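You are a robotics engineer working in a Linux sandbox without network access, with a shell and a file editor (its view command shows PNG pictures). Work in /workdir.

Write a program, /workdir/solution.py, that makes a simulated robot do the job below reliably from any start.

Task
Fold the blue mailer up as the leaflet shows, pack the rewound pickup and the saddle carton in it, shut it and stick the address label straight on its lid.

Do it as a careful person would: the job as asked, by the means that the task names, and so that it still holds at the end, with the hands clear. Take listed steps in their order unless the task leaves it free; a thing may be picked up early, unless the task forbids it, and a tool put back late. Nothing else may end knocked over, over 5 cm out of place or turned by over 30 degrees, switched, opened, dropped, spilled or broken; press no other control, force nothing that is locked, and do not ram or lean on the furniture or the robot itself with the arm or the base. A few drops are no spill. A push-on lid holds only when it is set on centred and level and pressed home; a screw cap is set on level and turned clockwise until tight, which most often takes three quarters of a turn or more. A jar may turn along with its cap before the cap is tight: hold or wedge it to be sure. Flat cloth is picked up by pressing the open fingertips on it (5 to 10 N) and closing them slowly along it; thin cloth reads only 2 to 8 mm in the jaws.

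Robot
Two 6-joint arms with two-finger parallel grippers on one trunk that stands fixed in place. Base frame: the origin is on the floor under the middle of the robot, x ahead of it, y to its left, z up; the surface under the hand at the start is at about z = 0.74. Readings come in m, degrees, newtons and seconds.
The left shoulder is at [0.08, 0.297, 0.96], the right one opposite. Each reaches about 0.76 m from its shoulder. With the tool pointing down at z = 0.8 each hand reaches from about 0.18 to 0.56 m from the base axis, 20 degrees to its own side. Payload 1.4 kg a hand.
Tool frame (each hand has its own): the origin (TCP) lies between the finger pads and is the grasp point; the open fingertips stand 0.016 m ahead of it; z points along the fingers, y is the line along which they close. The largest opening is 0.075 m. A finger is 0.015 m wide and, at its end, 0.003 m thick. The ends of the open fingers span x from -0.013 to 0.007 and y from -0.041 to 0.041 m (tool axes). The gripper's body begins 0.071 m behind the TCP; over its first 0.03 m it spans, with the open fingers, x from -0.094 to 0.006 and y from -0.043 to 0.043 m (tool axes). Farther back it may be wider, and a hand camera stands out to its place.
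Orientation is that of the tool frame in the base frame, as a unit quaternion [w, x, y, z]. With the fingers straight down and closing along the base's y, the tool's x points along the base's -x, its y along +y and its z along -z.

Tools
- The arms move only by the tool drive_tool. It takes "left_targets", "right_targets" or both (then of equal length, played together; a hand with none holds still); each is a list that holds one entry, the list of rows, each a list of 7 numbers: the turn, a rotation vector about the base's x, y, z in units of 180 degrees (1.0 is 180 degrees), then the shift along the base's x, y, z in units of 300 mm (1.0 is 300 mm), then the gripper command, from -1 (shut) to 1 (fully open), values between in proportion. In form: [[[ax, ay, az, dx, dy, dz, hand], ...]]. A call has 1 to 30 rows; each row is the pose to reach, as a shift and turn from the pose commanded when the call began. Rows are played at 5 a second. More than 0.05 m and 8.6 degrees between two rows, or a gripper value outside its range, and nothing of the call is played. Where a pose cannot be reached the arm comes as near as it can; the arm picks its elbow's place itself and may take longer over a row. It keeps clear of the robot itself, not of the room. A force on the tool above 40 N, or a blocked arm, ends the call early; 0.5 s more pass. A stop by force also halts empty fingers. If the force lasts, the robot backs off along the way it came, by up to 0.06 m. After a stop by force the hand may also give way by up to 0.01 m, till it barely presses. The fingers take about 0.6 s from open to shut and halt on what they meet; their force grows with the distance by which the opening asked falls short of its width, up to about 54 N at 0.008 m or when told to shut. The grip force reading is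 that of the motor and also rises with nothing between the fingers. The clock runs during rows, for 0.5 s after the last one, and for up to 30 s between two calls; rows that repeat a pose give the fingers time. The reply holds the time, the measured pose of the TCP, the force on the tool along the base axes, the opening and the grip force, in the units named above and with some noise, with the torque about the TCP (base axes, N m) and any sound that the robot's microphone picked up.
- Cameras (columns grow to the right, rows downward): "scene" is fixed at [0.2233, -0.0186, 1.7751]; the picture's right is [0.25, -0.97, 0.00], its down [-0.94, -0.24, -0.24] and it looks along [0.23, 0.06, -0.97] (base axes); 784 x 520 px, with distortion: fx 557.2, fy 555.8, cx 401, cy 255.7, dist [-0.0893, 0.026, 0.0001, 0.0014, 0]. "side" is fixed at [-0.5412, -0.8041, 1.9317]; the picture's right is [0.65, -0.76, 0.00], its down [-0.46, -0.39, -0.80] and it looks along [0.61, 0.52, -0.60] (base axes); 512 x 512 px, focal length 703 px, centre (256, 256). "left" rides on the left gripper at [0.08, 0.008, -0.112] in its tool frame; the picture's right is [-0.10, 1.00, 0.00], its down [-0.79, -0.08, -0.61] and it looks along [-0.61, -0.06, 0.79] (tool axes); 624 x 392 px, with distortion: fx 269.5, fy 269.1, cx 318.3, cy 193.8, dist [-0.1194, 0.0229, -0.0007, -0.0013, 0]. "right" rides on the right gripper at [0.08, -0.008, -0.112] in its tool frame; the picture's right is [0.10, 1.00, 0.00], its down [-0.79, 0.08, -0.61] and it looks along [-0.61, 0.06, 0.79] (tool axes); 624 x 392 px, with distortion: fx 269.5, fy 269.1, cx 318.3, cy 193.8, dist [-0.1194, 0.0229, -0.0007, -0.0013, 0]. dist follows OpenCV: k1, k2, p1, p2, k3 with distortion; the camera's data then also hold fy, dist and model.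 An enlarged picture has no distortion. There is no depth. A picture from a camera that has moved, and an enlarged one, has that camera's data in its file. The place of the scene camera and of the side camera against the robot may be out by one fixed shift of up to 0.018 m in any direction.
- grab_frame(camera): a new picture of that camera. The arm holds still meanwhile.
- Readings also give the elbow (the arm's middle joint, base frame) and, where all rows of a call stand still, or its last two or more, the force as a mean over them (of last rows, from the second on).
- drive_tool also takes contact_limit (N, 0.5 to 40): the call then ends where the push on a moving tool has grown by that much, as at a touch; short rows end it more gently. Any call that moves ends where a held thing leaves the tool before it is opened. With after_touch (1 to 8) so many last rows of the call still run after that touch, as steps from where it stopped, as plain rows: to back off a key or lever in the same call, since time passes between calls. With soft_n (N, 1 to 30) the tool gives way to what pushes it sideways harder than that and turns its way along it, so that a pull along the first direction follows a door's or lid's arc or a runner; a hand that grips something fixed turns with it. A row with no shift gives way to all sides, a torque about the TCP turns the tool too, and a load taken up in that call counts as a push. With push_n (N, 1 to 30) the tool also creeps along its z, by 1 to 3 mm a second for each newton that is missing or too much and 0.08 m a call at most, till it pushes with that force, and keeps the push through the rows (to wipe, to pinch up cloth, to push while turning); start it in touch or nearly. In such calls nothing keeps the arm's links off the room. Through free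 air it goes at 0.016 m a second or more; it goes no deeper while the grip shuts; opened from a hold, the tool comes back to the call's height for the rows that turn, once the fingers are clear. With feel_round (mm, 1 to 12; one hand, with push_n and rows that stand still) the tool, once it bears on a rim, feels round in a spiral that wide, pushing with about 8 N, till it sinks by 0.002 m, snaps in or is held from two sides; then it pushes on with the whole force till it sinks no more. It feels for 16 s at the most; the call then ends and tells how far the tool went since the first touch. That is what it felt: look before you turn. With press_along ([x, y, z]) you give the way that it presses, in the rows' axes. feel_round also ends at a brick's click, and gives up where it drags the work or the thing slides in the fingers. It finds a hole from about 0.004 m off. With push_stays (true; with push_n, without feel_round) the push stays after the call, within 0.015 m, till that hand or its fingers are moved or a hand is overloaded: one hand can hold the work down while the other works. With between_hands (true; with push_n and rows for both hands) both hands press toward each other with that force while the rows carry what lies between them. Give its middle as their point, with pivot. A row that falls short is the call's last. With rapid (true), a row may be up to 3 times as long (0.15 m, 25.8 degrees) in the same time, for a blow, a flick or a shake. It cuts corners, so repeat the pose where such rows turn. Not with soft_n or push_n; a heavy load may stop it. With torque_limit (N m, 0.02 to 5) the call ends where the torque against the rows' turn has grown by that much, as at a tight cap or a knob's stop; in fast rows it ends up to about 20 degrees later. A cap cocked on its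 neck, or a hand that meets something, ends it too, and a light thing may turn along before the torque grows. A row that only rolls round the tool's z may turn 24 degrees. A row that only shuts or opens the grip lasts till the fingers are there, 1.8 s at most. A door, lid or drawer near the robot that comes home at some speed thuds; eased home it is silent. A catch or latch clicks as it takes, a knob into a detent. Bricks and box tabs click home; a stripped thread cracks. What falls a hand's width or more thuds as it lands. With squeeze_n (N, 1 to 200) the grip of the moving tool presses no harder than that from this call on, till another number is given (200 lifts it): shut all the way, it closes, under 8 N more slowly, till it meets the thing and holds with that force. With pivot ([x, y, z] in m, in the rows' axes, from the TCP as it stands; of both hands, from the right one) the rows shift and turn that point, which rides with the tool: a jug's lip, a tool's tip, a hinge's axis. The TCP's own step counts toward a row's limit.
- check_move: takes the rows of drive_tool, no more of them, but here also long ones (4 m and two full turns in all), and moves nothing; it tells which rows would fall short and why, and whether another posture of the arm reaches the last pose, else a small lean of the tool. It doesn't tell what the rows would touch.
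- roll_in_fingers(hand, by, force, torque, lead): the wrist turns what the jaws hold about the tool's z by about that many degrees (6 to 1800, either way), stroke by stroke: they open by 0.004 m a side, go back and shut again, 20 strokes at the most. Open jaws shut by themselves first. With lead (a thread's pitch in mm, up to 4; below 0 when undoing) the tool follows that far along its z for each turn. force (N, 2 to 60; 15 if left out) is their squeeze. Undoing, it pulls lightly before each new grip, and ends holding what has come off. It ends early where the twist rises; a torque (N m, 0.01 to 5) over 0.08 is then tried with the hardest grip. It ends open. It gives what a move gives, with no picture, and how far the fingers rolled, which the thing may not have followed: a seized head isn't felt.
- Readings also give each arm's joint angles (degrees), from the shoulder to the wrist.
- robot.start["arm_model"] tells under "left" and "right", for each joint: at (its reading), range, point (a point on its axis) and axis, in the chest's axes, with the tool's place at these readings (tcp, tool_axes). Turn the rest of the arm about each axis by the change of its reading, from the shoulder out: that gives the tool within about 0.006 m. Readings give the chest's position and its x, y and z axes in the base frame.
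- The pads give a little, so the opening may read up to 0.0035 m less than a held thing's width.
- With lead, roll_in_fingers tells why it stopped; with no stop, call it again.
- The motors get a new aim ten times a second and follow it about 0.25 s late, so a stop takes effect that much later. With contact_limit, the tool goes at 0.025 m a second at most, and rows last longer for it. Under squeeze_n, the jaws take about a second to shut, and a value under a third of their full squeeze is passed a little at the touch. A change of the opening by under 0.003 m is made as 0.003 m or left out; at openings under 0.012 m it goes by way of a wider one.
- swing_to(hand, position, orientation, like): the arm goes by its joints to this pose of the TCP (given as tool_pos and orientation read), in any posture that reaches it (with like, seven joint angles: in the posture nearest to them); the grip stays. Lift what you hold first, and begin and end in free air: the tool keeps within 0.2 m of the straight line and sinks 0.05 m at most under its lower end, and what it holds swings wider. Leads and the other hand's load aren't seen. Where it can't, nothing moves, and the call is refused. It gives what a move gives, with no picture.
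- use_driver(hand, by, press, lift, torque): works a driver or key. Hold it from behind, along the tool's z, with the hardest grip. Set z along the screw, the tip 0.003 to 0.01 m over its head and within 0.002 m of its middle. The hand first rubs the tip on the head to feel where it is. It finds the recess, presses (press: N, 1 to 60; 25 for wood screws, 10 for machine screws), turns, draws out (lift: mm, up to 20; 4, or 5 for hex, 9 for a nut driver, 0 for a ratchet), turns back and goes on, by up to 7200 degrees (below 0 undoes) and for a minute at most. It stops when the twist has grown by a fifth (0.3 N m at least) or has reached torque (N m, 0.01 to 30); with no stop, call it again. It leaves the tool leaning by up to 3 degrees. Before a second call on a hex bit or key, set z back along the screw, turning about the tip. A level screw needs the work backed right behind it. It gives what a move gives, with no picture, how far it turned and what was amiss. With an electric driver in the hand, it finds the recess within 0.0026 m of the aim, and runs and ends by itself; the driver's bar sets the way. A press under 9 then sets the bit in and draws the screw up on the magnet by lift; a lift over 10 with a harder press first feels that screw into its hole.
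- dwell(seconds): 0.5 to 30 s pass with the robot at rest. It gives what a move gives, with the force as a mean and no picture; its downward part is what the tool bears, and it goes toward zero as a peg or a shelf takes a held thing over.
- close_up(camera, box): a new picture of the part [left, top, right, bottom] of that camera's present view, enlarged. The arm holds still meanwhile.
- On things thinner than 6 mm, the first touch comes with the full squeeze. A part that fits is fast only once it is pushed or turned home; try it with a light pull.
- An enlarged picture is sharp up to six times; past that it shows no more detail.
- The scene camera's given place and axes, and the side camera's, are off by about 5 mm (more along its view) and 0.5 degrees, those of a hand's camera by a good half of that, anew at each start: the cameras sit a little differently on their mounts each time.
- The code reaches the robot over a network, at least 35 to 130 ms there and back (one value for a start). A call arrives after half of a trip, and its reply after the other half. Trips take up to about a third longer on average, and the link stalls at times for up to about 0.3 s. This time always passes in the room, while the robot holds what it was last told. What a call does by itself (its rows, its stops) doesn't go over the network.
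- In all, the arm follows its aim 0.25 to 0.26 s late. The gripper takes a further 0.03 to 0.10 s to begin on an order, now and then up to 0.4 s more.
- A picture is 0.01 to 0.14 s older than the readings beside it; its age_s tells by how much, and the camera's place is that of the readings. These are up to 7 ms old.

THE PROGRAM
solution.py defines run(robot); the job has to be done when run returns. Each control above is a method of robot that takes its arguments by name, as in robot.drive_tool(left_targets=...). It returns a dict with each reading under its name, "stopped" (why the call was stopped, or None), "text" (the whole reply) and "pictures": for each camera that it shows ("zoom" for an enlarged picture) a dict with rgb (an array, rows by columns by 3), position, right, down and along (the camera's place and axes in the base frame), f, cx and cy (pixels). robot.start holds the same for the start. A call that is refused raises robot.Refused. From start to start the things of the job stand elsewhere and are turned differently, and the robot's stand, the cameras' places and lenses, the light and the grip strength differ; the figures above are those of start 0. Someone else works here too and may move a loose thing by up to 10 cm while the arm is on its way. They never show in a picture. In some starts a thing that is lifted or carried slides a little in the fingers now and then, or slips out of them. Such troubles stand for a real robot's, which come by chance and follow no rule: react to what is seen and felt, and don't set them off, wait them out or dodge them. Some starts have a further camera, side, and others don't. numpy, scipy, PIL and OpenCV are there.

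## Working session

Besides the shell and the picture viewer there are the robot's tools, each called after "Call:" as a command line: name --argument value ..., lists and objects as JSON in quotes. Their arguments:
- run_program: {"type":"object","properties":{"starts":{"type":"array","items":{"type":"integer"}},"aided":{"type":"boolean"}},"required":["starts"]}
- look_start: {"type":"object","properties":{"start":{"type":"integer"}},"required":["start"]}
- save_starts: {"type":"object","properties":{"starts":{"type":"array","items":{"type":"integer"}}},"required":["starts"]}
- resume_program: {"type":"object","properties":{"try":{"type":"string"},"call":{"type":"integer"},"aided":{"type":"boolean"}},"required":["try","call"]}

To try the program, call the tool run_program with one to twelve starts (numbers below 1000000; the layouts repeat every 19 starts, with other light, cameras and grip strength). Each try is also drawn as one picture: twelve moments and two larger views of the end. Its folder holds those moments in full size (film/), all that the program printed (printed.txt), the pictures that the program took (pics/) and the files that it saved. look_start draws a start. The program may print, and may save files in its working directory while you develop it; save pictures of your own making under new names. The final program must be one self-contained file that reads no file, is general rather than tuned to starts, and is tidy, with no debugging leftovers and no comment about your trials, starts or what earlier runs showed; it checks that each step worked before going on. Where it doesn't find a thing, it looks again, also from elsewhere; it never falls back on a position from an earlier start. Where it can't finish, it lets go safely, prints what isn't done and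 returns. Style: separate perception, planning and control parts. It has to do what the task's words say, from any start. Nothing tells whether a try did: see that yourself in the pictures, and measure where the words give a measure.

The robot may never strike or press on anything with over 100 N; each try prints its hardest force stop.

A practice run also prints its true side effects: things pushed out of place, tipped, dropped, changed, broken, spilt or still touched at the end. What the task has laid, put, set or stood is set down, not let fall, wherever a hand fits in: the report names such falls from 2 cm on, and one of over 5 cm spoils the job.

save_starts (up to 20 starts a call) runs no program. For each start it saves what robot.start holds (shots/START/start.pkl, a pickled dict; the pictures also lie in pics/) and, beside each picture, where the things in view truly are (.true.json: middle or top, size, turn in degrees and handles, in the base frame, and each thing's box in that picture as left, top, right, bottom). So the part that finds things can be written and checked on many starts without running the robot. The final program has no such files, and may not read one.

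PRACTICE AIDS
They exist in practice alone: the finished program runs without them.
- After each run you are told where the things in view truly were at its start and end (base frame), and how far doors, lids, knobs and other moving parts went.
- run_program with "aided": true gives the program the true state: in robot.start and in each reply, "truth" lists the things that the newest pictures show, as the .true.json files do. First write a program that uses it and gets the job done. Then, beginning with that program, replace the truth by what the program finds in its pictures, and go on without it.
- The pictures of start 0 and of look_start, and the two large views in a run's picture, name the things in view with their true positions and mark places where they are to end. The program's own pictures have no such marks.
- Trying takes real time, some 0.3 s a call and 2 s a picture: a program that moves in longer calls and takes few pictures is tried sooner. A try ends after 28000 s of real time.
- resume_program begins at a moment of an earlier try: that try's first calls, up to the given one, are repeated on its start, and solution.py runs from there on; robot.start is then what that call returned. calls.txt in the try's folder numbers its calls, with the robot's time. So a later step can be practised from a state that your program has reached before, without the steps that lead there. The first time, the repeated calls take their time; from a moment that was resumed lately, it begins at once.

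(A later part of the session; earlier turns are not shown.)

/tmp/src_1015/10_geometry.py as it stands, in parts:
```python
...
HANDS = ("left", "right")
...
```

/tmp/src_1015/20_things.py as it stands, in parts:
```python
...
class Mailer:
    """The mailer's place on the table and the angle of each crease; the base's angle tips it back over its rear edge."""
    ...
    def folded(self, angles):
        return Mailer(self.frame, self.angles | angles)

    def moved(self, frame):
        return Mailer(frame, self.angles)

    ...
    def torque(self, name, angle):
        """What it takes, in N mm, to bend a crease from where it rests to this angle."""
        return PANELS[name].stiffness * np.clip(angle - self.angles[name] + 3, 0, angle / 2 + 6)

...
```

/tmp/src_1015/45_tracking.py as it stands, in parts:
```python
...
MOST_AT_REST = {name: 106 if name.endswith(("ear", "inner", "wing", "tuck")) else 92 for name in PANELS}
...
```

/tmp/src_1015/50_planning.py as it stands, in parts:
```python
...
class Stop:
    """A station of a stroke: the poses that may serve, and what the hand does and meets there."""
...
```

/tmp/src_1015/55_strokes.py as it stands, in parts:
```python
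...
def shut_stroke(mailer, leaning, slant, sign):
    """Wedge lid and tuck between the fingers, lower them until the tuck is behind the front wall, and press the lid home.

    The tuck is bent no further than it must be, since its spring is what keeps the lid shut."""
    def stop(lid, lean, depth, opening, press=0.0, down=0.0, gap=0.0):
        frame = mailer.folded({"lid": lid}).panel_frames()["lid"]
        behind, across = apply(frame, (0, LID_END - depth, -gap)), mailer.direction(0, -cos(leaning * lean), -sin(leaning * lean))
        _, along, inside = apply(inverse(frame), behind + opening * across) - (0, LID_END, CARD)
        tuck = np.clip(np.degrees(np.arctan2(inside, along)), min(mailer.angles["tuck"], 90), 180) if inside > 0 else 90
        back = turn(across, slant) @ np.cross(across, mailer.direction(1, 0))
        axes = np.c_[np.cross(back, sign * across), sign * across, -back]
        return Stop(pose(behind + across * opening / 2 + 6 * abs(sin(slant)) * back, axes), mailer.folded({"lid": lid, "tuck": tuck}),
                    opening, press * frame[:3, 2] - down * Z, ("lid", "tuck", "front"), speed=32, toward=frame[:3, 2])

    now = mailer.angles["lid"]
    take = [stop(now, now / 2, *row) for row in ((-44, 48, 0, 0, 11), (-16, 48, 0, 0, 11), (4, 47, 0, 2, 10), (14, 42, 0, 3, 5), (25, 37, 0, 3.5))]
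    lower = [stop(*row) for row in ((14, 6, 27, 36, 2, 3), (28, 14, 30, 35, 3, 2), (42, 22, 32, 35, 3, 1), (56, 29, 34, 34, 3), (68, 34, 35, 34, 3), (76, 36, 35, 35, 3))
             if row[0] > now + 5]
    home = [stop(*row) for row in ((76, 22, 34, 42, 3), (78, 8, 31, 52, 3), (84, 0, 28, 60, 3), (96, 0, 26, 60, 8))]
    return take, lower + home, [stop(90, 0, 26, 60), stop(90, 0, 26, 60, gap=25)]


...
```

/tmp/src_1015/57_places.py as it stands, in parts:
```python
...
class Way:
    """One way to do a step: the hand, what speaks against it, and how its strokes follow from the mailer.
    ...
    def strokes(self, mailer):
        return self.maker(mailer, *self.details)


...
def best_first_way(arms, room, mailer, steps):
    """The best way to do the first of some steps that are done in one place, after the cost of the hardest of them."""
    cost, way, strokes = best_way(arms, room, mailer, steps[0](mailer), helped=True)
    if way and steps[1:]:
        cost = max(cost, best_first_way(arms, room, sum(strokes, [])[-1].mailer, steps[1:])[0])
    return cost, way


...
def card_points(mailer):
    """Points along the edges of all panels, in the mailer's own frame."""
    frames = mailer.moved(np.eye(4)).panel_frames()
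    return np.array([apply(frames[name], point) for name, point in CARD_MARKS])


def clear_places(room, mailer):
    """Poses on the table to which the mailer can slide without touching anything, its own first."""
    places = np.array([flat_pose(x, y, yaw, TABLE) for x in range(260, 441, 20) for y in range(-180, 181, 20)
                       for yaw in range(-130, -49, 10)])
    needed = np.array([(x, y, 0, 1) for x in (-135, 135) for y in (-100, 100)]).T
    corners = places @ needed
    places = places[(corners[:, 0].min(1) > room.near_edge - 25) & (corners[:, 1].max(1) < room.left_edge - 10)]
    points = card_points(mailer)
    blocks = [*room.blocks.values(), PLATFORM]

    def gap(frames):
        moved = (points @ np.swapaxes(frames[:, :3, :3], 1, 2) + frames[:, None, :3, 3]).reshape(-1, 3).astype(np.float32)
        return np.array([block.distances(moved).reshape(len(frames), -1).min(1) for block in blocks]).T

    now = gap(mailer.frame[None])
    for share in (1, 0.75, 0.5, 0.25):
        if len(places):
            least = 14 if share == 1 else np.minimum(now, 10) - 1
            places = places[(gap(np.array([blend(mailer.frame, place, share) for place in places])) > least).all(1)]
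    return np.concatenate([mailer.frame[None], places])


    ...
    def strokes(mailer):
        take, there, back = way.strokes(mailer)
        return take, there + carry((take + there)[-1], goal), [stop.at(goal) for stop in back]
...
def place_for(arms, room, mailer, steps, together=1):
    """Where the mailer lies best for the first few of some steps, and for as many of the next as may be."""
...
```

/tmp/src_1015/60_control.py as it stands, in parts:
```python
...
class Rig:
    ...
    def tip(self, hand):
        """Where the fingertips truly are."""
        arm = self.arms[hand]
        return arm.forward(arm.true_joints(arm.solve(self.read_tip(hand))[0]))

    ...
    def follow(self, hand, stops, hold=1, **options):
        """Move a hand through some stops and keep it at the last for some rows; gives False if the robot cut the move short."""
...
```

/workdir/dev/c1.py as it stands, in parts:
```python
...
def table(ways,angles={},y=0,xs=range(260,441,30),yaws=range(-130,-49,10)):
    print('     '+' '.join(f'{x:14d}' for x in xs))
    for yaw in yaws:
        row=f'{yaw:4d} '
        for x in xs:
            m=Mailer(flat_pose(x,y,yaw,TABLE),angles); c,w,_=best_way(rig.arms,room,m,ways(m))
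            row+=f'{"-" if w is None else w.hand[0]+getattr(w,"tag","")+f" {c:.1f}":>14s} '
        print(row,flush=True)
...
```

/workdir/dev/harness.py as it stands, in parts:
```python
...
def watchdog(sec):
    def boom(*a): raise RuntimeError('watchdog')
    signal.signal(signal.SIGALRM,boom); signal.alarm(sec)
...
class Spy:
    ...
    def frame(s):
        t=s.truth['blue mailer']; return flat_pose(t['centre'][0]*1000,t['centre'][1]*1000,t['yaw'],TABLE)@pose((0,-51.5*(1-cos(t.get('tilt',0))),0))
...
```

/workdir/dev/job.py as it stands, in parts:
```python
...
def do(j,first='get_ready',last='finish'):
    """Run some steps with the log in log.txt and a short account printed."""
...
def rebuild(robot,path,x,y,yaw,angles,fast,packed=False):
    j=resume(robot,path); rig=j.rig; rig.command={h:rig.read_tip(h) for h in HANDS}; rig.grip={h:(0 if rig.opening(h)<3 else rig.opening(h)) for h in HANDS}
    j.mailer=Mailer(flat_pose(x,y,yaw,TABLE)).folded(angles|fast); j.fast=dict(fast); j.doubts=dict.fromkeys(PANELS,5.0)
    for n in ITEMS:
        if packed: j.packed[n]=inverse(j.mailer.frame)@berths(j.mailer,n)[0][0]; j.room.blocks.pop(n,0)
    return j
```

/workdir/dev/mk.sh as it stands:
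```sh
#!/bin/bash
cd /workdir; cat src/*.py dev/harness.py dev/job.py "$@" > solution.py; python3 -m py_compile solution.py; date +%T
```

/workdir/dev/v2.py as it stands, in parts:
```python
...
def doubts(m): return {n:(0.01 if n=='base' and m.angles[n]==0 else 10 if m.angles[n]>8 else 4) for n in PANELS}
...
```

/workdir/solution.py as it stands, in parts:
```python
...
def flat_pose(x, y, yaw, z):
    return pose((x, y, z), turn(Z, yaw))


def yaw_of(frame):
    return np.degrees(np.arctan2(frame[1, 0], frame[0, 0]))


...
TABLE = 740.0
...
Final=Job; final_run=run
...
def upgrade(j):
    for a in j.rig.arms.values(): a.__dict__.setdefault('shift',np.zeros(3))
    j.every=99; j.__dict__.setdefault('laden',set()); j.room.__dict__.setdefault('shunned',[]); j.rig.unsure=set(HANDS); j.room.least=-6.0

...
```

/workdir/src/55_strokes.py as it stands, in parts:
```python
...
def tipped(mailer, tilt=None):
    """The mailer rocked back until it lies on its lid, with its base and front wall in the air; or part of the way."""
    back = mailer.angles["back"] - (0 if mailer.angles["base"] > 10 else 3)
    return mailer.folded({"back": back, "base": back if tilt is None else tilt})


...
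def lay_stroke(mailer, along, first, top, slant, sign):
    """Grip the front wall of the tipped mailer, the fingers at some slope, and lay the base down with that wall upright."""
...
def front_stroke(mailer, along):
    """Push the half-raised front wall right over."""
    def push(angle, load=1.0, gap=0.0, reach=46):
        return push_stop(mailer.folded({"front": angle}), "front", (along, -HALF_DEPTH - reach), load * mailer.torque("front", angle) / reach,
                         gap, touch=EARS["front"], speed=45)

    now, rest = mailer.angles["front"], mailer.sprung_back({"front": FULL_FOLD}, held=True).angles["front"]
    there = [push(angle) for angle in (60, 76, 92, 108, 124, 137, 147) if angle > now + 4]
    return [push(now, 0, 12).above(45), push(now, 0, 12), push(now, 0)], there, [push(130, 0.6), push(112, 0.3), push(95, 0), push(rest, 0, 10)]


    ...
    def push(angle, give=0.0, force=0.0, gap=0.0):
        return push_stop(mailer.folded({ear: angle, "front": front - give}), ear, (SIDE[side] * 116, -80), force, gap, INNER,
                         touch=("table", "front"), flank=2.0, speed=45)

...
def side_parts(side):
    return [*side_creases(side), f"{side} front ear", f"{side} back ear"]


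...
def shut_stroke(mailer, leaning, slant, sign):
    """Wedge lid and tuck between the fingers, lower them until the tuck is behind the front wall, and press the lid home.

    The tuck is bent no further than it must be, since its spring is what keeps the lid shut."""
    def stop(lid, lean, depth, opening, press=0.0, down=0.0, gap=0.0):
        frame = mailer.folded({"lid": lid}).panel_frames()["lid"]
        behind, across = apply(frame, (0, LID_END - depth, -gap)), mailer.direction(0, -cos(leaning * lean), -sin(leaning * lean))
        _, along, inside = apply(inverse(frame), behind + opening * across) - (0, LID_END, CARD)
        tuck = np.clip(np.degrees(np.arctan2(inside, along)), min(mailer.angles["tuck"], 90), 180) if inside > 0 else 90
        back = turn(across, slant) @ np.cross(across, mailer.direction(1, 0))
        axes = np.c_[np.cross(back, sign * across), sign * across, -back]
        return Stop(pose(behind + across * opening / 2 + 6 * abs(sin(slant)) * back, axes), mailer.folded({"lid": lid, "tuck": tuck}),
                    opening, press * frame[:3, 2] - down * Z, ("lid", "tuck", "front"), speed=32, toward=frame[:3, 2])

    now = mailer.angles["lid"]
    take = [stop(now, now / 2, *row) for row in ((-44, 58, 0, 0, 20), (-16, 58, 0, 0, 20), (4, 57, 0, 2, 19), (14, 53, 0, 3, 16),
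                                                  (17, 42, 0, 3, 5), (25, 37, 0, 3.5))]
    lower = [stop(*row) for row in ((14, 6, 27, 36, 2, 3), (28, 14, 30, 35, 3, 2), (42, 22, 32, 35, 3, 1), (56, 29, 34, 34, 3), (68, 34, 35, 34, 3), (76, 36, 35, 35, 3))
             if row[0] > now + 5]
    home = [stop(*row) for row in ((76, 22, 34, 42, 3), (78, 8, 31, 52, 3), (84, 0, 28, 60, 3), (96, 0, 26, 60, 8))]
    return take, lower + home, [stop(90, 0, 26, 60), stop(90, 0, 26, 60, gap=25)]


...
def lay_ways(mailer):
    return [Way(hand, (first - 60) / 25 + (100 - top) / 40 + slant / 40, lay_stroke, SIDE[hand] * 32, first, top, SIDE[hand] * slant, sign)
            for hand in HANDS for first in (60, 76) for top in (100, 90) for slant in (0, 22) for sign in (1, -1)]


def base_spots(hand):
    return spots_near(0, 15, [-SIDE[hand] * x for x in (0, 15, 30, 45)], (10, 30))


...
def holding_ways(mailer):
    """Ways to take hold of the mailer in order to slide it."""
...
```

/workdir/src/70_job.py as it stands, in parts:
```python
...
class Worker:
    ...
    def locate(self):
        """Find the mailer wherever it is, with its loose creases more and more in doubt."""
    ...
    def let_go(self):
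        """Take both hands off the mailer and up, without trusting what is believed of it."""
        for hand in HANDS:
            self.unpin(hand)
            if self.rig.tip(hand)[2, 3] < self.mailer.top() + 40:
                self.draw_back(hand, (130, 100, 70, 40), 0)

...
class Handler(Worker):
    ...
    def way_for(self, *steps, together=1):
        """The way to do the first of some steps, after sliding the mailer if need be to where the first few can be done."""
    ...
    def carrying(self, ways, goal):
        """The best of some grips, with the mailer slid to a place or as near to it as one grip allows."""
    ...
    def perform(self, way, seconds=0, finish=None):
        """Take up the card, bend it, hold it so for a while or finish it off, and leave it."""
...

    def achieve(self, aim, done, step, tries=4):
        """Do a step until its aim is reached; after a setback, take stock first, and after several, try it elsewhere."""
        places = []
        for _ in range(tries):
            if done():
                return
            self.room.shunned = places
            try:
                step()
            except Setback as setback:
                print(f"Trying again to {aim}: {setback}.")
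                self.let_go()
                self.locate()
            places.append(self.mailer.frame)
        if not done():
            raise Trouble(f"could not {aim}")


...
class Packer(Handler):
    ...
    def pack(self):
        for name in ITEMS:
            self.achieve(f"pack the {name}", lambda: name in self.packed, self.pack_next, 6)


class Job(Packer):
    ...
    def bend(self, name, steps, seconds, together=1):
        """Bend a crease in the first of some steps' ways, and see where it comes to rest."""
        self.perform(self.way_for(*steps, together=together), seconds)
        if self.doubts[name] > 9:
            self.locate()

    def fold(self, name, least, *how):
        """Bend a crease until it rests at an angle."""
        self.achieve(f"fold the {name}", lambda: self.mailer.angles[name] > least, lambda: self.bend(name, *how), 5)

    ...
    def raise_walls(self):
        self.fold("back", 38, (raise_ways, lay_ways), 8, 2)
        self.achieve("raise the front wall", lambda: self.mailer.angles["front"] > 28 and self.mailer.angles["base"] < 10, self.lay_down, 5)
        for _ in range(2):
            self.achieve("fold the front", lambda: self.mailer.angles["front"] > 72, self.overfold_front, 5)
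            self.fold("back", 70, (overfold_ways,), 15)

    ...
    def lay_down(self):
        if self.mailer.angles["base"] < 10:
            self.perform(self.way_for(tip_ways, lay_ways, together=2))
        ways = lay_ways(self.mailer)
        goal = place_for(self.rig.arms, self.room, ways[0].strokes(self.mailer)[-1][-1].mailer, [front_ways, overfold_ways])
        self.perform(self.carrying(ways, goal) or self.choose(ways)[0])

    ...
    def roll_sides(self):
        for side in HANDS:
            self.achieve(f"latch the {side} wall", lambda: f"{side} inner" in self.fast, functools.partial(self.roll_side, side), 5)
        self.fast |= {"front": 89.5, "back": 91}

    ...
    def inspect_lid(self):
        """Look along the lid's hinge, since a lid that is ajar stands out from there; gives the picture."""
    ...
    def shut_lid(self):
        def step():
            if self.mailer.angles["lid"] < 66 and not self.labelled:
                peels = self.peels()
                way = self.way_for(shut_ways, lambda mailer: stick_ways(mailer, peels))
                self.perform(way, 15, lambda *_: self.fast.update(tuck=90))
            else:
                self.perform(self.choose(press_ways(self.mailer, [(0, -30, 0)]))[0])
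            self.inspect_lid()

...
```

Call:
resume_program --try "117_start109" --call 577 --aided true

```text
start 109: the program ran to its end; ended at 1335 s after 39 calls; force stops 0; side effects: ret box lid is still touched; ret box flap is still touched; picture: runs/120_start109/film.png
truly, at the start (base frame, m): blue mailer middle [0.235, -0.054, 0.741], turned -108.0 degrees; rewound pickup middle [0.215, 0.17, 0.748], turned -7.0 degrees; blue mailer inside top [0.239, -0.055, 0.743], turned -108.0 degrees; saddle carton middle [0.446, 0.203, 0.748], turned 12.0 degrees; address label middle [0.396, -0.363, 0.815], turned -69.0 degrees; blue mailer left inner wall middle [0.29, 0.114, 0.741], turned to -0.0 degrees (shut 90.0, open 0.0); blue mailer left wall top middle [0.28, 0.084, 0.741], turned to -0.0 degrees (shut 90.0, open 0.0); blue mailer left outer wall middle [0.27, 0.053, 0.741], turned to -0.0 degrees (shut 90.0, open 0.0); blue mailer left back ear middle [0.342, 0.019, 0.741], turned to 0.0 degrees (shut 90.0, open 0.0); blue mailer left front ear middle [0.192, 0.068, 0.741], turned to -0.0 degrees (shut 90.0, open 0.0); blue mailer right outer wall middle [0.2, -0.161, 0.741], turned to -0.0 degrees (shut 90.0, open 0.0); blue mailer back wall middle [0.312, -0.079, 0.741], turned to -0.0 degrees (shut 90.0, open 0.0); blue mailer right back ear middle [0.278, -0.176, 0.741], turned to 0.0 degrees (shut 90.0, open 0.0); blue mailer left lid wing middle [0.416, -0.015, 0.741], turned to 0.0 degrees (shut 90.0, open 0.0); blue mailer right wall top middle [0.19, -0.191, 0.741], turned to -0.0 degrees (shut 90.0, open 0.0); blue mailer front wall middle [0.159, -0.029, 0.741], turned to 0.0 degrees (shut 90.0, open 0.0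)
truly, at the end (base frame, m): blue mailer middle [0.274, 0.031, 0.755], turned -84.0 degrees; rewound pickup middle [0.265, 0.036, 0.764], turned 100.0 degrees; blue mailer inside top [0.278, 0.032, 0.757], turned -84.0 degrees; saddle carton middle [0.299, 0.033, 0.766], turned -80.0 degrees; address label middle [0.396, -0.363, 0.815], turned -69.0 degrees; blue mailer lid middle [0.314, 0.054, 0.861], turned to 10.1 degrees (shut 90.0, open 0.0); blue mailer tuck flap middle [0.284, 0.061, 0.924], turned to 43.2 degrees (shut 90.0, open 0.0); blue mailer left lid wing middle [0.286, 0.123, 0.845], turned to 85.1 degrees (shut 90.0, open 0.0); blue mailer right lid wing middle [0.302, -0.021, 0.87], turned to 87.0 degrees (shut 90.0, open 0.0); blue mailer left wall top middle [0.264, 0.12, 0.8], turned to 78.0 degrees (shut 90.0, open 0.0); blue mailer back wall middle [0.324, 0.042, 0.784], turned to 89.9 degrees (shut 90.0, open 0.0); blue mailer left inner wall middle [0.265, 0.112, 0.773], turned to 101.1 degrees (shut 90.0, open 0.0); blue mailer left outer wall middle [0.264, 0.118, 0.77], turned to 89.6 degrees (shut 90.0, open 0.0); blue mailer right wall top middle [0.281, -0.037, 0.826], turned to 82.0 degrees (shut 90.0, open 0.0); blue mailer front wall middle [0.222, 0.031, 0.784], turned to 89.6 degrees (shut 90.0, open 0.0); blue mailer right inner wall middle [0.281, -0.038, 0.798], turned to 97.3 degrees (shut 90.0, open 0.0)
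truly, parts that move: blue mailer left inner wall turns from 90 (shut) to 0 (open) degrees: -0 at the start, -0 to 101.1 on the way, 101.1 at the end; blue mailer left wall top turns from 90 (shut) to 0 (open) degrees: -0 at the start, -0 to 78.6 on the way, 78 at the end; blue mailer left outer wall turns from 90 (shut) to 0 (open) degrees: -0 at the start, -0 to 89.6 on the way, 89.6 at the end; blue mailer left back ear turns from 90 (shut) to 0 (open) degrees: 0 at the start, 0 to 89.5 on the way, 89.5 at the end; blue mailer left front ear turns from 90 (shut) to 0 (open) degrees: -0 at the start, -0 to 89.5 on the way, 89.5 at the end; blue mailer right outer wall turns from 90 (shut) to 0 (open) degrees: -0 at the start, -0 to 89.6 on the way, 89.6 at the end; blue mailer back wall turns from 90 (shut) to 0 (open) degrees: -0 at the start, -0 to 91.3 on the way, 89.9 at the end; blue mailer right back ear turns from 90 (shut) to 0 (open) degrees: 0 at the start, 0 to 89.4 on the way, 89.4 at the end
from 118_start109/ck_get_ready.pkl
  !![44] None ['heard: thud']
[48] seen s d[-43,-9,1]y2 
cost 1.7
WAY left shut_stroke[1,15,-1] (395,62,-67) 15@-180c180 26@-126c174 39@-115c171 15@-180c180
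[50] seen l d[-4,8,0]y-0 OFF[3,-8]y0 lid=0!-8
[51] 1/6 l[0,40,206] e[0,0,1] F[-2,-2,-1] o58.7 M[3,-8]y0t0 lid=-8/0
[52] 2/6 l[0,40,178] e[0,-1,1] F[2,1,1] o58.7 M[3,-8]y0t0 lid=-8/0
[53] 3/6 l[-3,38,154] e[-3,-3,-3] F[1,0,1] o58.7 M[3,-8]y0t0 lid=-8/0
[54] 4/6 l[-5,36,141] e[-4,-4,-6] F[0,-1,0] o52.6 M[3,-8]y0t0 lid=-8/0
[55] 5/6 l[-3,36,141] e[-3,1,-3] F[1,2,6] o42.3 M[5,-10]y1t0 lid=-6/0
[56] 6/6 l[-2,37,135] e[-2,5,-1] F[0,1,2] o36.0 M[5,-10]y1t0 lid=-6/0
  !![58] stopped in row 4 (left hand): the held thing left the tool; the commanded pose is now the measured one ['stopped in row 4 (left hand): the held thing left the tool; the commanded pose is now the measured one']
[71] push 8.5N l[5,-26,75] e[5,27,22] F[0,-1,17] o61.0 M[9,-38]y1t0 lid=18/96
[72] 1/2 l[6,-27,77] e[7,26,16] F[0,2,7] o61.0 M[9,-38]y1t0 lid=17/90
  !![73] stopped in row 5 (left hand): the held thing left the tool; the commanded pose is now the measured one ['stopped in row 5 (left hand): the held thing left the tool; the commanded pose is now the measured one']
[74] 2/2 l[0,-50,84] e[0,4,-2] F[1,1,-2] o59.6 M[4,-67]y2t0 lid=10/90
[75] UNSEEN l d[0,0,0]y-0 lid=0?12!10
[76] seen s d[4,-67,0]y3 lid=0?12!10
CK 76 76
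WAY left look_stroke[(0,0,40),(-1,0,1)] (340,40,-65) 24@-150c155
[79] UNSEEN l d[0,0,0]y-0 lid=0?12!10
```

```bash
cd /workdir; sed -n 72,167p src/45_tracking.py; grep -n 'MOST_AT_REST =' -A2 src/*.py; python3 - <<'E'
import sys; sys.path.insert(0,'/workdir/dev'); from off import *
m=Mailer(np.eye(4))
for a in (50,82): print(m.folded({'front':147}).torque('front',147)/46, m.folded({'front':a}).torque('front',147)/46)
E
```

```text
class Silhouette:
    """Rays through a picture near the mailer, each with what it tells: card (above 0) or none (below 0)."""

    def __init__(self, view, mailer, spheres):
        self.eye, middle = view.frame[:3, 3], mailer.point(0, 40, 30)
        distance = np.linalg.norm(middle - self.eye)
        step = max(int(4 * view.focal[0] / distance), 2)
        rows, columns = np.mgrid[step // 2:view.size[1]:step, step // 2:view.size[0]:step].reshape(2, -1)
        rays, blue = view.rays(np.c_[columns, rows]), view.blue[rows, columns]
        signs = np.where(blue > 0.2, 1.0, np.where(blue < -0.1, -1.0, 0.0))
        keep = np.flatnonzero((signs != 0) & (np.linalg.norm(np.cross(rays, middle - self.eye), axis=1) < 260))
        keep = keep[(signs[keep] > 0) | ~hidden_by(spheres, self.eye, rays[keep], distance + 60)]
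        self.rays, self.signs = rays[keep], 0.1 * signs[keep]

    def covered(self, mailer, names=PANELS):
        return np.isfinite(card_depths(mailer, self.eye, self.rays, names))

    def support(self, mailer):
        return self.signs @ self.covered(mailer)


def track_mailer(view, mailer, spheres, doubts, shift):
    """Fit the mailer's pose, as this camera has it, and its creases to a picture.

    The doubts tell by how many degrees each crease may be off, the shift by how far the whole may be."""
    spread = np.r_[shift, shift, 1.3, 0.6, 0.6, shift / 3, [doubts[name] for name in NAMES]]
    distance = np.linalg.norm(mailer.point(0, 0, 20) - view.frame[:3, 3])
    guess, x = mailer, np.zeros(len(spread))
    for width in np.geomspace(max(1.2 * shift * view.focal[0] / distance, 3), 1.5, 14):
        edges = Edges(view, mailer, spheres, 2.5 * width + 1)
        offsets, trust = edges.matches(width)
        slopes = np.stack([((view.project(edges.points + way) - edges.pixels) * edges.normals).sum(1) for way in np.eye(3)], 1)
        frames = [guess.frame] * 3 + list(mailer.panel_frames().values())
        hinges = [(np.zeros(3), way) for way in np.eye(3)] + [(panel.hinge, panel.axis) for panel in PANELS.values()]
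        turns = np.stack([(np.cross(frame[:3, :3] @ axis, edges.points - apply(frame, hinge)) * slopes).sum(1)
                          for frame, (hinge, axis) in zip(frames, hinges)], 1)
        turns[:, 3:] *= MARK_MOVED_BY[edges.marks]
        jacobian = np.c_[slopes @ guess.frame[:3, :3], np.radians(turns)]
        weighted = jacobian.T * trust / (2 + width) ** 2
        information = weighted @ jacobian + np.diag(spread ** -2.0)
        x += np.linalg.solve(information, weighted @ offsets - x / spread ** 2)
        mailer = Mailer(guess.frame @ small_motion(x), {name: guess.angles[name] + more for name, more in zip(NAMES, x[6:])})
    return Sight(mailer, Edges(view, mailer, spheres, 5), np.sqrt(np.diag(np.linalg.inv(information))), x / spread)


class Sight:
    """The mailer as fitted to a picture, with how well it fits and how sure each crease's angle is."""

    def __init__(self, mailer, edges, errors, surprise):
        self.mailer, self.doubts = mailer, dict(zip(NAMES, errors[6:]))
        self.score = edges.support(1.5) - np.minimum(surprise ** 2, 9).sum() / 2
        matched = edges.matches(1.5)[1][edges.stark] > 0.3
        self.good = matched.sum() > 30 and matched.mean() > 0.65

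    def levelled(self, about):
        """The mailer laid level again, turned about a point, with its creases within what is possible."""
        frame = self.mailer.frame
        axes = turn(Z, yaw_of(frame))
        angles = {name: np.clip(angle, 0, MOST_AT_REST[name]) for name, angle in self.mailer.angles.items()}
        return Mailer(pose(about - axes @ apply(inverse(frame), about), axes), angles)


def scan_crease(view, silhouette, mailer, spheres, name):
    """The angle of one crease that a picture supports best, wherever the crease is believed to be."""
    moved = [panel for panel in PANELS if carries(name, panel)]
    rest, marks = silhouette.covered(mailer, set(PANELS) - set(moved)), MARK_MOVED_BY[:, NAMES.index(name)]

    def support(angle):
        state = mailer.folded({name: angle})
        return (Edges(view, state, spheres, 7, marks).support(2.5) + silhouette.signs @ (rest | silhouette.covered(state, moved))
                - abs(angle - mailer.angles[name]) / 20)

    return max(range(0, MOST_AT_REST[name] + 1, 4), key=support)


def see_mailer(view, mailer, spheres, doubts):
    """The best fit from several first guesses; creases that are much in doubt are searched all round."""
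    def score(sight):
        return sight.score + silhouette.support(sight.mailer)

    silhouette = Silhouette(view, mailer, spheres)
    guesses = [mailer] + [mailer.folded({"lid": lid}) for lid in (40, 75, 90) if doubts["lid"] > 9 and mailer.angles["lid"] > 20]
    sight = max((track_mailer(view, guess, spheres, doubts, shift) for guess in guesses for shift in (4, 10)), key=score)
    if not sight.good:
        sight = max(sight, *(track_mailer(view, guess.moved(guess.frame @ flat_pose(*step, 0)), spheres, doubts, 12)
                             for guess in guesses[:2] for step in itertools.product((-22, 0, 22), (-22, 0, 22), (-7, 7))), key=score)
    for name in [name for name in CREASES if doubts[name] > 9]:
        angle = scan_crease(view, silhouette, sight.mailer, spheres, name)
        if abs(angle - sight.mailer.angles[name]) > 8:
            other = track_mailer(view, sight.mailer.folded({name: angle}), spheres, doubts, 4)
            sight = other if score(other) > score(sight) + 3 else sight
    return sight


src/45_tracking.py:6:MOST_AT_REST = {name: 106 if name.endswith(("ear", "inner", "wing", "tuck")) else 92 for name in PANELS}
src/45_tracking.py-7-MARK_PANEL, MARK_POINT, MARK_OUTWARD, MARK_CUT = (np.array(column) for column in zip(
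src/45_tracking.py-8-    *((NAMES.index(name), *rest) for name, *rest in outline_marks(4))))
0.21913043478260874 5.806956521739131
0.21913043478260874 4.966956521739131
```

```bash
cd /workdir; python3 - <<'E'
import sys; sys.path.insert(0,'dev'); from ed import *
S,J,T='src/55_strokes.py','src/70_job.py','src/45_tracking.py'
sub(S,'((-44, 58, 0, 0, 20), (-16, 58, 0, 0, 20), (4, 57, 0, 2, 19), (14, 53, 0, 3, 16),\n                                                  (17, 42, 0, 3, 5), (25, 37, 0, 3.5))]',
'((-44, 48, 0, 0, 11), (-16, 48, 0, 0, 11), (4, 47, 0, 2, 10), (14, 42, 0, 3, 5), (25, 37, 0, 3.5))]')
sub(S,'"""Push the half-raised front wall right over."""','"""Push the half-raised front wall right over; the harder, if it has been over before."""')
sub(S,'for angle in (60, 76, 92, 108, 124, 137, 147) if angle > now + 4]','for angle in (60, 76, 92, 108, 124, 137) if angle > now + 4] + [push(147, 1.6 if now > 72 else 1.25)]')
sub(T,'''        angles = {name: np.clip(angle, 0, MOST_AT_REST[name]) for name, angle in self.mailer.angles.items()}
''','''        least = {"lid": -20} if self.mailer.angles["left inner"] > 80 else {}
        angles = {name: np.clip(angle, least.get(name, 0), MOST_AT_REST[name]) for name, angle in self.mailer.angles.items()}
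''')
sub(T,'with its creases within what is possible."""','with its creases within what is possible; a box\'s lid may lean back."""')
sub(J,'''                self.perform(way, 15, lambda''','''                self.doubts["lid"] = 8.0
                self.perform(way, 15, lambda''')
sub(J,'def achieve(self, aim, done, step, tries=4):','def achieve(self, aim, done, step, tries=6):')
sub(J,'lambda: self.bend(name, *how), 5)','lambda: self.bend(name, *how), 7)')
sub(J,'self.lay_down, 5)','self.lay_down)')
sub(J,'self.overfold_front, 5)','self.overfold_front)')
sub(J,'functools.partial(self.roll_side, side), 5)','functools.partial(self.roll_side, side))')
sub(J,'self.pack_next, 6)','self.pack_next)')
E
cat > dev/r.py <<'E'
def run(robot):
    watchdog(200)
    fast={n:90 for s in HANDS for n in side_parts(s)}|{'front':89.5,'back':91,'left wing':86,'right wing':88,'tuck':57}
    j=rebuild(robot,'118_start109/ck_get_ready.pkl',440,90,-70,{},fast,True)
    j.mailer=j.mailer.moved(j.fix@j.rig.robot.frame())
    j.rig.follow('left',[Stop(j.rig.tip('left'),j.mailer,44)],3)
    j.let_go(); j.locate(); j.every=1; j.loud=1
    try:
        way=j.way_for(shut_ways); j.doubts['lid']=8.0; j.perform(way,15, lambda *_: j.fast.update(tuck=90)); j.inspect_lid()
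    except Trouble as e: print(e)
E
dev/mk.sh dev/r.py
```

```text
10:19:18
```

Call:
resume_program --try "117_start109" --call 577 --aided true

```text
start 109: the program ran to its end; ended at 1359 s after 47 calls; force stops 0; side effects: none; picture: runs/121_start109/film.png
truly, at the start (base frame, m): blue mailer middle [0.235, -0.054, 0.741], turned -108.0 degrees; rewound pickup middle [0.215, 0.17, 0.748], turned -7.0 degrees; blue mailer inside top [0.239, -0.055, 0.743], turned -108.0 degrees; saddle carton middle [0.446, 0.203, 0.748], turned 12.0 degrees; address label middle [0.396, -0.363, 0.815], turned -69.0 degrees; blue mailer left inner wall middle [0.29, 0.114, 0.741], turned to -0.0 degrees (shut 90.0, open 0.0); blue mailer left wall top middle [0.28, 0.084, 0.741], turned to -0.0 degrees (shut 90.0, open 0.0); blue mailer left outer wall middle [0.27, 0.053, 0.741], turned to -0.0 degrees (shut 90.0, open 0.0); blue mailer left back ear middle [0.342, 0.019, 0.741], turned to 0.0 degrees (shut 90.0, open 0.0); blue mailer left front ear middle [0.192, 0.068, 0.741], turned to -0.0 degrees (shut 90.0, open 0.0); blue mailer right outer wall middle [0.2, -0.161, 0.741], turned to -0.0 degrees (shut 90.0, open 0.0); blue mailer back wall middle [0.312, -0.079, 0.741], turned to -0.0 degrees (shut 90.0, open 0.0); blue mailer right back ear middle [0.278, -0.176, 0.741], turned to 0.0 degrees (shut 90.0, open 0.0); blue mailer left lid wing middle [0.416, -0.015, 0.741], turned to 0.0 degrees (shut 90.0, open 0.0); blue mailer right wall top middle [0.19, -0.191, 0.741], turned to -0.0 degrees (shut 90.0, open 0.0); blue mailer front wall middle [0.159, -0.029, 0.741], turned to 0.0 degrees (shut 90.0, open 0.0)
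truly, at the end (base frame, m): blue mailer middle [0.402, 0.033, 0.741], turned -51.0 degrees; rewound pickup middle [0.392, 0.018, 0.751], turned 132.0 degrees; blue mailer inside top [0.405, 0.035, 0.743], turned -51.0 degrees; saddle carton middle [0.423, 0.042, 0.751], turned -51.0 degrees; address label middle [0.396, -0.363, 0.815], turned -69.0 degrees; blue mailer left wall top middle [0.351, 0.095, 0.8], turned to 78.5 degrees (shut 90.0, open 0.0); blue mailer lid middle [0.402, 0.033, 0.797], turned to 91.5 degrees (shut 90.0, open 0.0); blue mailer left lid wing middle [0.357, 0.089, 0.776], turned to 89.0 degrees (shut 90.0, open 0.0); blue mailer left inner wall middle [0.354, 0.092, 0.773], turned to 100.6 degrees (shut 90.0, open 0.0); blue mailer left outer wall middle [0.349, 0.097, 0.771], turned to 89.6 degrees (shut 90.0, open 0.0); blue mailer left front ear middle [0.329, 0.076, 0.769], turned to 89.5 degrees (shut 90.0, open 0.0); blue mailer tuck flap middle [0.364, 0.002, 0.769], turned to 88.1 degrees (shut 90.0, open 0.0); blue mailer front wall middle [0.362, 0.0, 0.77], turned to 89.3 degrees (shut 90.0, open 0.0); blue mailer back wall middle [0.442, 0.065, 0.771], turned to 91.2 degrees (shut 90.0, open 0.0); blue mailer right wall top middle [0.453, -0.03, 0.8], turned to 81.3 degrees (shut 90.0, open 0.0); blue mailer right lid wing middle [0.449, -0.023, 0.776], turned to 89.0 degrees (shut 90.0, open 0.0)
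truly, parts that move: blue mailer left inner wall turns from 90 (shut) to 0 (open) degrees: -0 at the start, -0 to 100.6 on the way, 100.6 at the end; blue mailer left wall top turns from 90 (shut) to 0 (open) degrees: -0 at the start, -0 to 78.6 on the way, 78.5 at the end; blue mailer left outer wall turns from 90 (shut) to 0 (open) degrees: -0 at the start, -0 to 89.6 on the way, 89.6 at the end; blue mailer left back ear turns from 90 (shut) to 0 (open) degrees: 0 at the start, 0 to 89.5 on the way, 89.5 at the end; blue mailer left front ear turns from 90 (shut) to 0 (open) degrees: -0 at the start, -0 to 89.5 on the way, 89.5 at the end; blue mailer right outer wall turns from 90 (shut) to 0 (open) degrees: -0 at the start, -0 to 89.6 on the way, 89.6 at the end; blue mailer back wall turns from 90 (shut) to 0 (open) degrees: -0 at the start, -0 to 91.3 on the way, 91.2 at the end; blue mailer right back ear turns from 90 (shut) to 0 (open) degrees: 0 at the start, 0 to 89.4 on the way, 89.4 at the end
from 118_start109/ck_get_ready.pkl
[49] seen s d[0,-2,1]y0 lid=-11
cost inf
l [1, 15, -1] 17 0=j3:-90
WAY left strokes[] (417,25,-69)->(400,40,-50) 22@-178c180 22@-168c-171 22@-159c-161
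[51] seen l d[0,1,-4]y0 lid=-10
[52] 1/4 l[-46,-52,84] e[0,0,2] F[1,0,0] o43.4 M[0,0]y-0t0 
[53] 2/4 l[-39,-53,63] e[-1,-1,0] F[-1,-1,0] o43.4 M[0,0]y-0t0 
[54] 3/4 l[-32,-53,44] e[-2,-1,1] F[-2,-2,0] o43.4 M[0,0]y-0t0 
[55] 4/4 l[-31,-52,44] e[-1,0,1] F[-1,0,0] o2.4 M[0,0]y-0t0 
[56] 1/3 l[-31,-53,43] e[-1,-1,1] F[1,0,1] o2.4 M[0,0]y-0t0 
[57] 2/3 l[-29,-65,44] e[2,-3,-1] F[2,2,1] o2.4 M[3,-4]y-1t0 
[58] 3/3 l[-30,-74,44] e[1,-4,-2] F[2,2,-1] o2.4 M[3,-6]y-1t0 
[59] 1/4 l[-30,-55,41] e[0,-3,-2] F[0,-1,-1] o2.4 M[3,-6]y-1t0 
[60] 2/4 l[-30,-53,42] e[0,-1,-1] F[1,0,0] o44.4 M[3,-6]y-1t0 
[61] 3/4 l[-36,-54,61] e[2,-2,-1] F[2,1,-1] o44.4 M[3,-6]y-1t0 
[62] 4/4 l[-43,-54,81] e[3,-1,0] F[2,0,0] o44.4 M[3,-6]y-1t0 
[63] seen l d[2,-3,-1]y-0 lid=-10
CK 63 63
WAY left shut_stroke[1,15,-1] (399,36,-50) 16@162c-179 26@-126c174 39@-115c171 15@180c180
[65] seen l d[-1,4,1]y-1 lid=-8
[66] 1/5 l[0,57,203] e[1,1,-1] F[0,-1,0] o47.5 M[0,-3]y0t0 
[67] 2/5 l[-1,54,175] e[0,1,0] F[3,2,2] o47.5 M[0,-3]y0t0 
[68] 3/5 l[-1,49,158] e[-1,-1,2] F[1,0,3] o47.5 M[0,-3]y0t0 
[69] 4/5 l[-1,44,145] e[-1,-3,-1] F[0,1,3] o41.4 M[0,-3]y0t0 
[70] 5/5 l[-1,40,136] e[-1,-3,-1] F[1,0,3] o38.6 M[0,-3]y0t0 lid=-2/-8
[71] push 4.0N l[-1,10,125] e[-1,-4,-4] F[2,1,4] o35.8 M[0,-5]y0t0 lid=11/14
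[72] push 3.6N l[-1,-2,119] e[-1,-3,1] F[7,2,5] o35.4 M[0,-5]y0t0 lid=21/28
[73] push 2.7N l[-1,-12,111] e[-1,0,6] F[1,1,6] o35.4 M[0,-5]y0t0 lid=31/42
[74] push 3.4N l[-1,-15,109] e[-1,-3,5] F[-1,2,5] o35.4 M[0,-5]y0t0 lid=33/42
[75] push 2.8N l[-1,-26,95] e[0,-6,6] F[-1,-1,4] o34.0 M[1,-5]y0t0 lid=49/56
[76] push 3.1N l[-1,-33,76] e[0,-9,1] F[0,-1,4] o34.0 M[1,-4]y0t0 lid=67/68
[77] push 2.7N l[0,-34,67] e[1,-7,1] F[-1,-1,3] o34.0 M[2,-2]y0t0 lid=75/76
[78] push 2.5N l[1,-36,65] e[1,-3,-3] F[-1,0,2] o40.3 M[1,-2]y0t0 lid=78/76
[79] push 1.6N l[0,-41,68] e[1,2,-4] F[0,0,1] o52.5 M[1,-2]y0t0 lid=78/78
[80] push 0.7N l[0,-45,70] e[1,6,1] F[-3,0,1] o59.6 M[1,-2]y0t0 lid=79/84
[81] push 6.3N l[-1,-46,55] e[0,7,2] F[1,-1,8] o59.5 M[1,-2]y0t0 lid=92/96
[83] 1/2 l[-1,-50,58] e[0,3,-3] F[1,0,-1] o59.5 M[1,-2]y0t0 
[84] 2/2 l[-2,-52,82] e[-2,2,-4] F[0,1,-2] o59.5 M[1,-2]y0t0 
[85] seen l d[4,-6,-1]y0 lid=91
CK 85 85
WAY left look_stroke[(0,0,40),(-1,0,1)] (399,32,-51) 24@180c180
[87] seen l d[-3,3,0]y0 lid=90
```

```bash
cd /workdir; cat > dev/r.py <<'E'
def run(robot):
    watchdog(300)
    j=rebuild(robot,'118_start102/ck_get_ready.pkl',262,5,-89,{'back':34,'left back ear':6},{})
    j.let_go(); j.locate()
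    do(j,'raise_walls','raise_walls')
E
dev/mk.sh dev/r.py
```

```text
10:20:40
```

Call:
resume_program --try "117_start102" --call 88 --aided true

```text
start 102: the program ran to its end; ended at 430 s after 44 calls; force stops 0; side effects: none; picture: runs/122_start102/film.png
truly, at the start (base frame, m): blue mailer middle [0.234, -0.015, 0.741], turned -70.0 degrees; rewound pickup middle [0.356, 0.325, 0.748], turned 11.0 degrees; blue mailer inside top [0.237, -0.014, 0.743], turned -70.0 degrees; saddle carton middle [0.481, 0.313, 0.748], turned -137.0 degrees; address label middle [0.423, -0.294, 0.815], turned -74.0 degrees; blue mailer right back ear middle [0.343, -0.085, 0.741], turned to 0.0 degrees (shut 90.0, open 0.0); blue mailer right outer wall middle [0.272, -0.121, 0.741], turned to -0.0 degrees (shut 90.0, open 0.0); blue mailer right wall top middle [0.283, -0.152, 0.741], turned to -0.0 degrees (shut 90.0, open 0.0); blue mailer right inner wall middle [0.294, -0.181, 0.741], turned to -0.0 degrees (shut 90.0, open 0.0); blue mailer right lid wing middle [0.416, -0.049, 0.741], turned to 0.0 degrees (shut 90.0, open 0.0); blue mailer back wall middle [0.31, 0.012, 0.741], turned to -0.0 degrees (shut 90.0, open 0.0); blue mailer right front ear middle [0.194, -0.139, 0.741], turned to -0.0 degrees (shut 90.0, open 0.0); blue mailer lid middle [0.384, 0.039, 0.741], turned to -0.0 degrees (shut 90.0, open 0.0); blue mailer front wall middle [0.158, -0.043, 0.741], turned to 0.0 degrees (shut 90.0, open 0.0); blue mailer tuck flap middle [0.454, 0.064, 0.741], turned to -0.0 degrees (shut 90.0, open 0.0); blue mailer left back ear middle [0.273, 0.108, 0.741], turned to 0.0 degrees (shut 90.0, open 0.0)
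truly, at the end (base frame, m): blue mailer middle [0.348, -0.002, 0.772], turned -91.0 degrees; rewound pickup middle [0.356, 0.325, 0.748], turned 11.0 degrees; blue mailer inside top [0.352, -0.002, 0.771], turned -91.0 degrees; saddle carton middle [0.481, 0.313, 0.748], turned -137.0 degrees; address label middle [0.423, -0.294, 0.815], turned -74.0 degrees; machine head middle [0.309, -0.441, 0.763], turned -86.0 degrees; machine head middle [0.309, -0.495, 0.763], turned -96.0 degrees; machine head middle [0.309, -0.545, 0.763], turned -87.0 degrees; machine head middle [0.309, -0.599, 0.763], turned -93.0 degrees; label feeder middle [0.464, -0.282, 0.777], turned -74.0 degrees; blue mailer right inner wall middle [0.346, -0.178, 0.773], turned to -0.0 degrees (shut 90.0, open 0.0); ukulele neck middle [0.21, -0.652, 0.767], turned -90.0 degrees; blue mailer left inner wall middle [0.35, 0.175, 0.773], turned to -0.0 degrees (shut 90.0, open 0.0); bush washer middle [0.333, -0.675, 0.757], turned -90.0 degrees; bush nut middle [0.295, -0.675, 0.752], turned -90.0 degrees; neck stand middle [0.21, -0.668, 0.748], turned -90.0 degrees
truly, parts that move: blue mailer right back ear turns from 90 (shut) to 0 (open) degrees: 0 at the start, 0 to 45.9 on the way, 20 at the end; blue mailer right outer wall turns from 90 (shut) to 0 (open) degrees: -0 at the start, -0.1 to 0.1 on the way, 0.1 at the end; blue mailer right wall top turns from 90 (shut) to 0 (open) degrees: -0 at the start, -0 to 1 on the way, 0.7 at the end; blue mailer right inner wall turns from 90 (shut) to 0 (open) degrees: -0 at the start, -0 to -0 on the way, -0 at the end; blue mailer right lid wing turns from 90 (shut) to 0 (open) degrees: 0 at the start, 0 to 0 on the way, 0 at the end; blue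 mailer back wall turns from 90 (shut) to 0 (open) degrees: -0 at the start, -0.4 to 97.6 on the way, 47.5 at the end; blue mailer right front ear turns from 90 (shut) to 0 (open) degrees: -0 at the start, -0 to 0.1 on the way, 0.1 at the end; blue mailer lid turns from 90 (shut) to 0 (open) degrees: -0 at the start, -5.5 to 0.5 on the way, 0.5 at the end
from 118_start102/ck_get_ready.pkl
[50] seen s d[25,-21,0]y1 back=49 lbe=8
[68] raise the front wall: the fingers missed the card.
[76] raise the front wall: the fingers missed the card.
[83] raise the front wall: the fingers missed the card.
FAILED raise_walls [86] RuntimeError('watchdog') 294s
```

```bash
cd /workdir; cut -c1-170 runs/122_start102/log.txt | head -90
```

```text
===== raise_walls
cost 0.0
WAY left strokes[] (241,-21,-88)->(320,0,-90) 43@147c18 42@147c15 49@138c21 47@139c30
[52] seen l d[3,-2,0]y0 back=49 lbe=8
[53] 4/4 l[-112,66,29] e[-1,-1,-2] F[0,2,0] o2.1 M[1,3]y1t0 back=62/63 lbe=-1/8
[54] 3/3 l[-130,153,30] e[-1,3,-2] F[0,-2,2] o2.1 M[5,7]y2t0 lbe=-1/8
[55] 7/7 l[-134,86,57] e[2,-3,-4] F[1,-1,-1] o26.0 M[4,4]y1t0 back=52/49
[56] seen l d[4,2,1]y0 back=51 lbe=8!3
CK 56 56
WAY right tip_stroke[45] (322,-4,-90) 0@-180c45
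[59] seen r d[-1,4,-2]y1 back=52 lbe=7 rbe=7!20
[60] 2/2 r[44,100,71] e[-1,-1,2] F[0,-2,0] o0.0 M[1,-1]y-1t0 rbe=20/7
[61] 3/3 r[45,133,13] e[0,-1,3] F[1,-1,1] o0.0 M[0,0]y-1t41 rbe=20/7
[62] 1/1 r[45,133,23] e[0,-2,-5] F[1,-2,-1] o0.0 M[0,0]y-1t41 rbe=20/7
[63] seen r d[2,2,0]y-0 base=42 back=50 lbe=5 rbe=7!20
CK 63 63
WAY left strokes[] (328,-4,-88)->(340,20,-100) 30@-90c180 10@-90c180 10@90c180 14@-102c168
[66] seen l d[-1,1,1]y-0 base=41 back=49 lbe=5 rbe=8!20
[67] 4/4 l[-32,-44,109] e[0,-1,1] F[0,-1,0] o0.0 M[1,9]y-2t39 rbe=20/8
[68] 4/4 l[-33,-65,142] e[-1,-1,-3] F[-6,-1,-1] o55.9 M[1,9]y-2t37 rbe=20/8
Trying again to raise the front wall: the fingers missed the card.
[72] seen s d[0,9,0]y-2 base=37 back=49 lbe=4 rbe=11
WAY left strokes[] (337,-3,-90)->(340,60,-80) 30@-90c-180 10@-90c-180 10@90c-180 14@-80c-170
[74] seen l d[1,2,0]y-0 base=38 back=49 lbe=4 rbe=13!20
[75] 4/4 l[-32,-44,109] e[0,-1,1] F[0,-1,0] o0.0 M[0,-2]y-0t37 rbe=20/13
[76] 4/4 l[-33,-63,142] e[-1,0,-3] F[0,1,-1] o55.9 M[0,-3]y-0t36 rbe=20/13
Trying again to raise the front wall: the fingers missed the card.
[79] seen s d[-1,-2,0]y0 base=36 back=48 rbe=15
WAY left strokes[] (337,-3,-90)->(360,60,-80) 30@-90c180 10@-90c180 10@93c-177 14@-80c-170
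[81] seen l d[1,2,0]y-0 base=37 back=48 rbe=16!20
[82] 4/4 l[-32,-47,107] e[0,-2,1] F[-1,0,1] o0.0 M[0,-3]y-0t36 
[83] 4/4 l[-33,-66,141] e[-1,-1,-2] F[0,1,-1] o55.9 M[0,-3]y-0t36 
Trying again to raise the front wall: the fingers missed the card.
[86] seen s d[-1,-3,0]y0 base=35 back=48 rbe=17
    slack[free] = np.minimum(slack[free], gaps(balls[free], others) - CLEAR_OF_ROBOT)
                                          ~~~~^^^^^^^^^^^^^^^^^^^^^
  File "solution.py", line 970, in gaps
    near = (np.maximum(low - mine, mine - high).max(-1) < radii + CLEAR_OF_ROBOT + AMPLE)
            ~~~~~~~~~~^^^^^^^^^^^^^^^^^^^^^^^^^
  File "solution.py", line 2818, in boom
    def boom(*a): raise RuntimeError('watchdog')
                  ^^^^^^^^^^^^^^^^^^^^^^^^^^^^^^
RuntimeError: watchdog

CK fail 86
```

```bash
cd /workdir; python3 - <<'E'
import sys; sys.path.insert(0,'dev'); from ed import *
S,J,P='src/55_strokes.py','src/70_job.py','src/57_places.py'
sub(S,'''    back = mailer.angles["back"] - (0 if mailer.angles["base"] > 10 else 3)
    return mailer.folded({"back": back, "base": back if tilt is None else tilt})''',
'''    base, back = mailer.angles["base"], mailer.angles["back"]
    back, most = (back, min(base + 2, back)) if base > 10 else (back - 3, back - 3)
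    return mailer.folded({"back": back, "base": most if tilt is None else tilt})''')
sub(S,'''def base_spots(hand):''','''def lay_and_keep_ways(mailer):
    """The ways to lay the base down, without letting go: that can be done elsewhere."""
    return [Way(way.hand, way.cost, lambda *details: (*lay_stroke(*details)[:2], []), *way.details) for way in lay_ways(mailer)]


def base_spots(hand):''')
sub(J,'self.way_for(tip_ways, lay_ways, together=2)','self.way_for(tip_ways, lay_and_keep_ways, together=2)')
sub(P,'''    points = card_points(mailer)
''','''    points = card_points(mailer if mailer.angles["front"] > 28 else mailer.folded({"back": 0}))
''')
sub(P,'''without touching anything, its own first."""''','''without touching anything, its own first.

    Until the front wall is up, there has to be room to lay the lid on the table."""''')
E
cat > /tmp/a.py <<'E'
import sys; sys.path.insert(0,'/workdir/dev'); from off import *
j=job('122_start102/ck_56.pkl'); upgrade(j); A,R=j.rig.arms,j.room; P=lambda f:None if f is None else (round(f[0,3]),round(f[1,3]),round(yaw_of(f)))
steps=(tip_ways,lay_and_keep_ways)
for xy in ((265,-4,-88),(241,-21,-88)):
    t=time.time(); m=j.mailer=Mailer(flat_pose(*xy,TABLE)).folded({'back':49,'left back ear':8}); c=best_first_way(A,R,m,steps)[0]; print(xy,c,flush=True)
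    if c>7:
        g=place_for(A,R,m,steps,2); w=Final.carrying(j,holding_ways(m),g); print(P(g),w and P(w.strokes(m)[-1][-1].mailer.frame),time.time()-t,flush=True)
E
cat > /tmp/b.py <<'E'
import sys; sys.path.insert(0,'/workdir/dev'); from off import *
for p in ('115_start83/ck_119.pkl','115_start78/ck_117.pkl'):
    j=job(p); upgrade(j); A,R=j.rig.arms,j.room
    for f in (None,82):
        m=j.mailer.folded({'front':f} if f else {}); print(p,round(m.angles['front']),best_first_way(A,R,m,[front_ways])[0],flush=True)
E
(timeout 40 python3 /tmp/b.py > /tmp/b.txt 2>&1 &); timeout 45 python3 /tmp/a.py; cat /tmp/b.txt; cat src/*.py > solution.py; python3 -m py_compile solution.py; python3 -m pyflakes solution.py 2>/dev/null | head
```

```text
(265, -4, -88) 0.7700687131735231
(241, -21, -88) inf
(280, 0, -90) (280, 0, -90) 21.667102575302124
115_start83/ck_119.pkl 52 3.0195275771121812
```

```bash
cd /workdir; sleep 2; cat /tmp/b.txt; rm -rf /tmp/src_1029; cp -r src /tmp/src_1029; cmp solution.py <(cat src/*.py) && echo tidy
```

```text
115_start83/ck_119.pkl 52 3.0195275771121812
115_start83/ck_119.pkl 82 1.6464200607433073
115_start78/ck_117.pkl 48 2.6928302919657936
tidy
```

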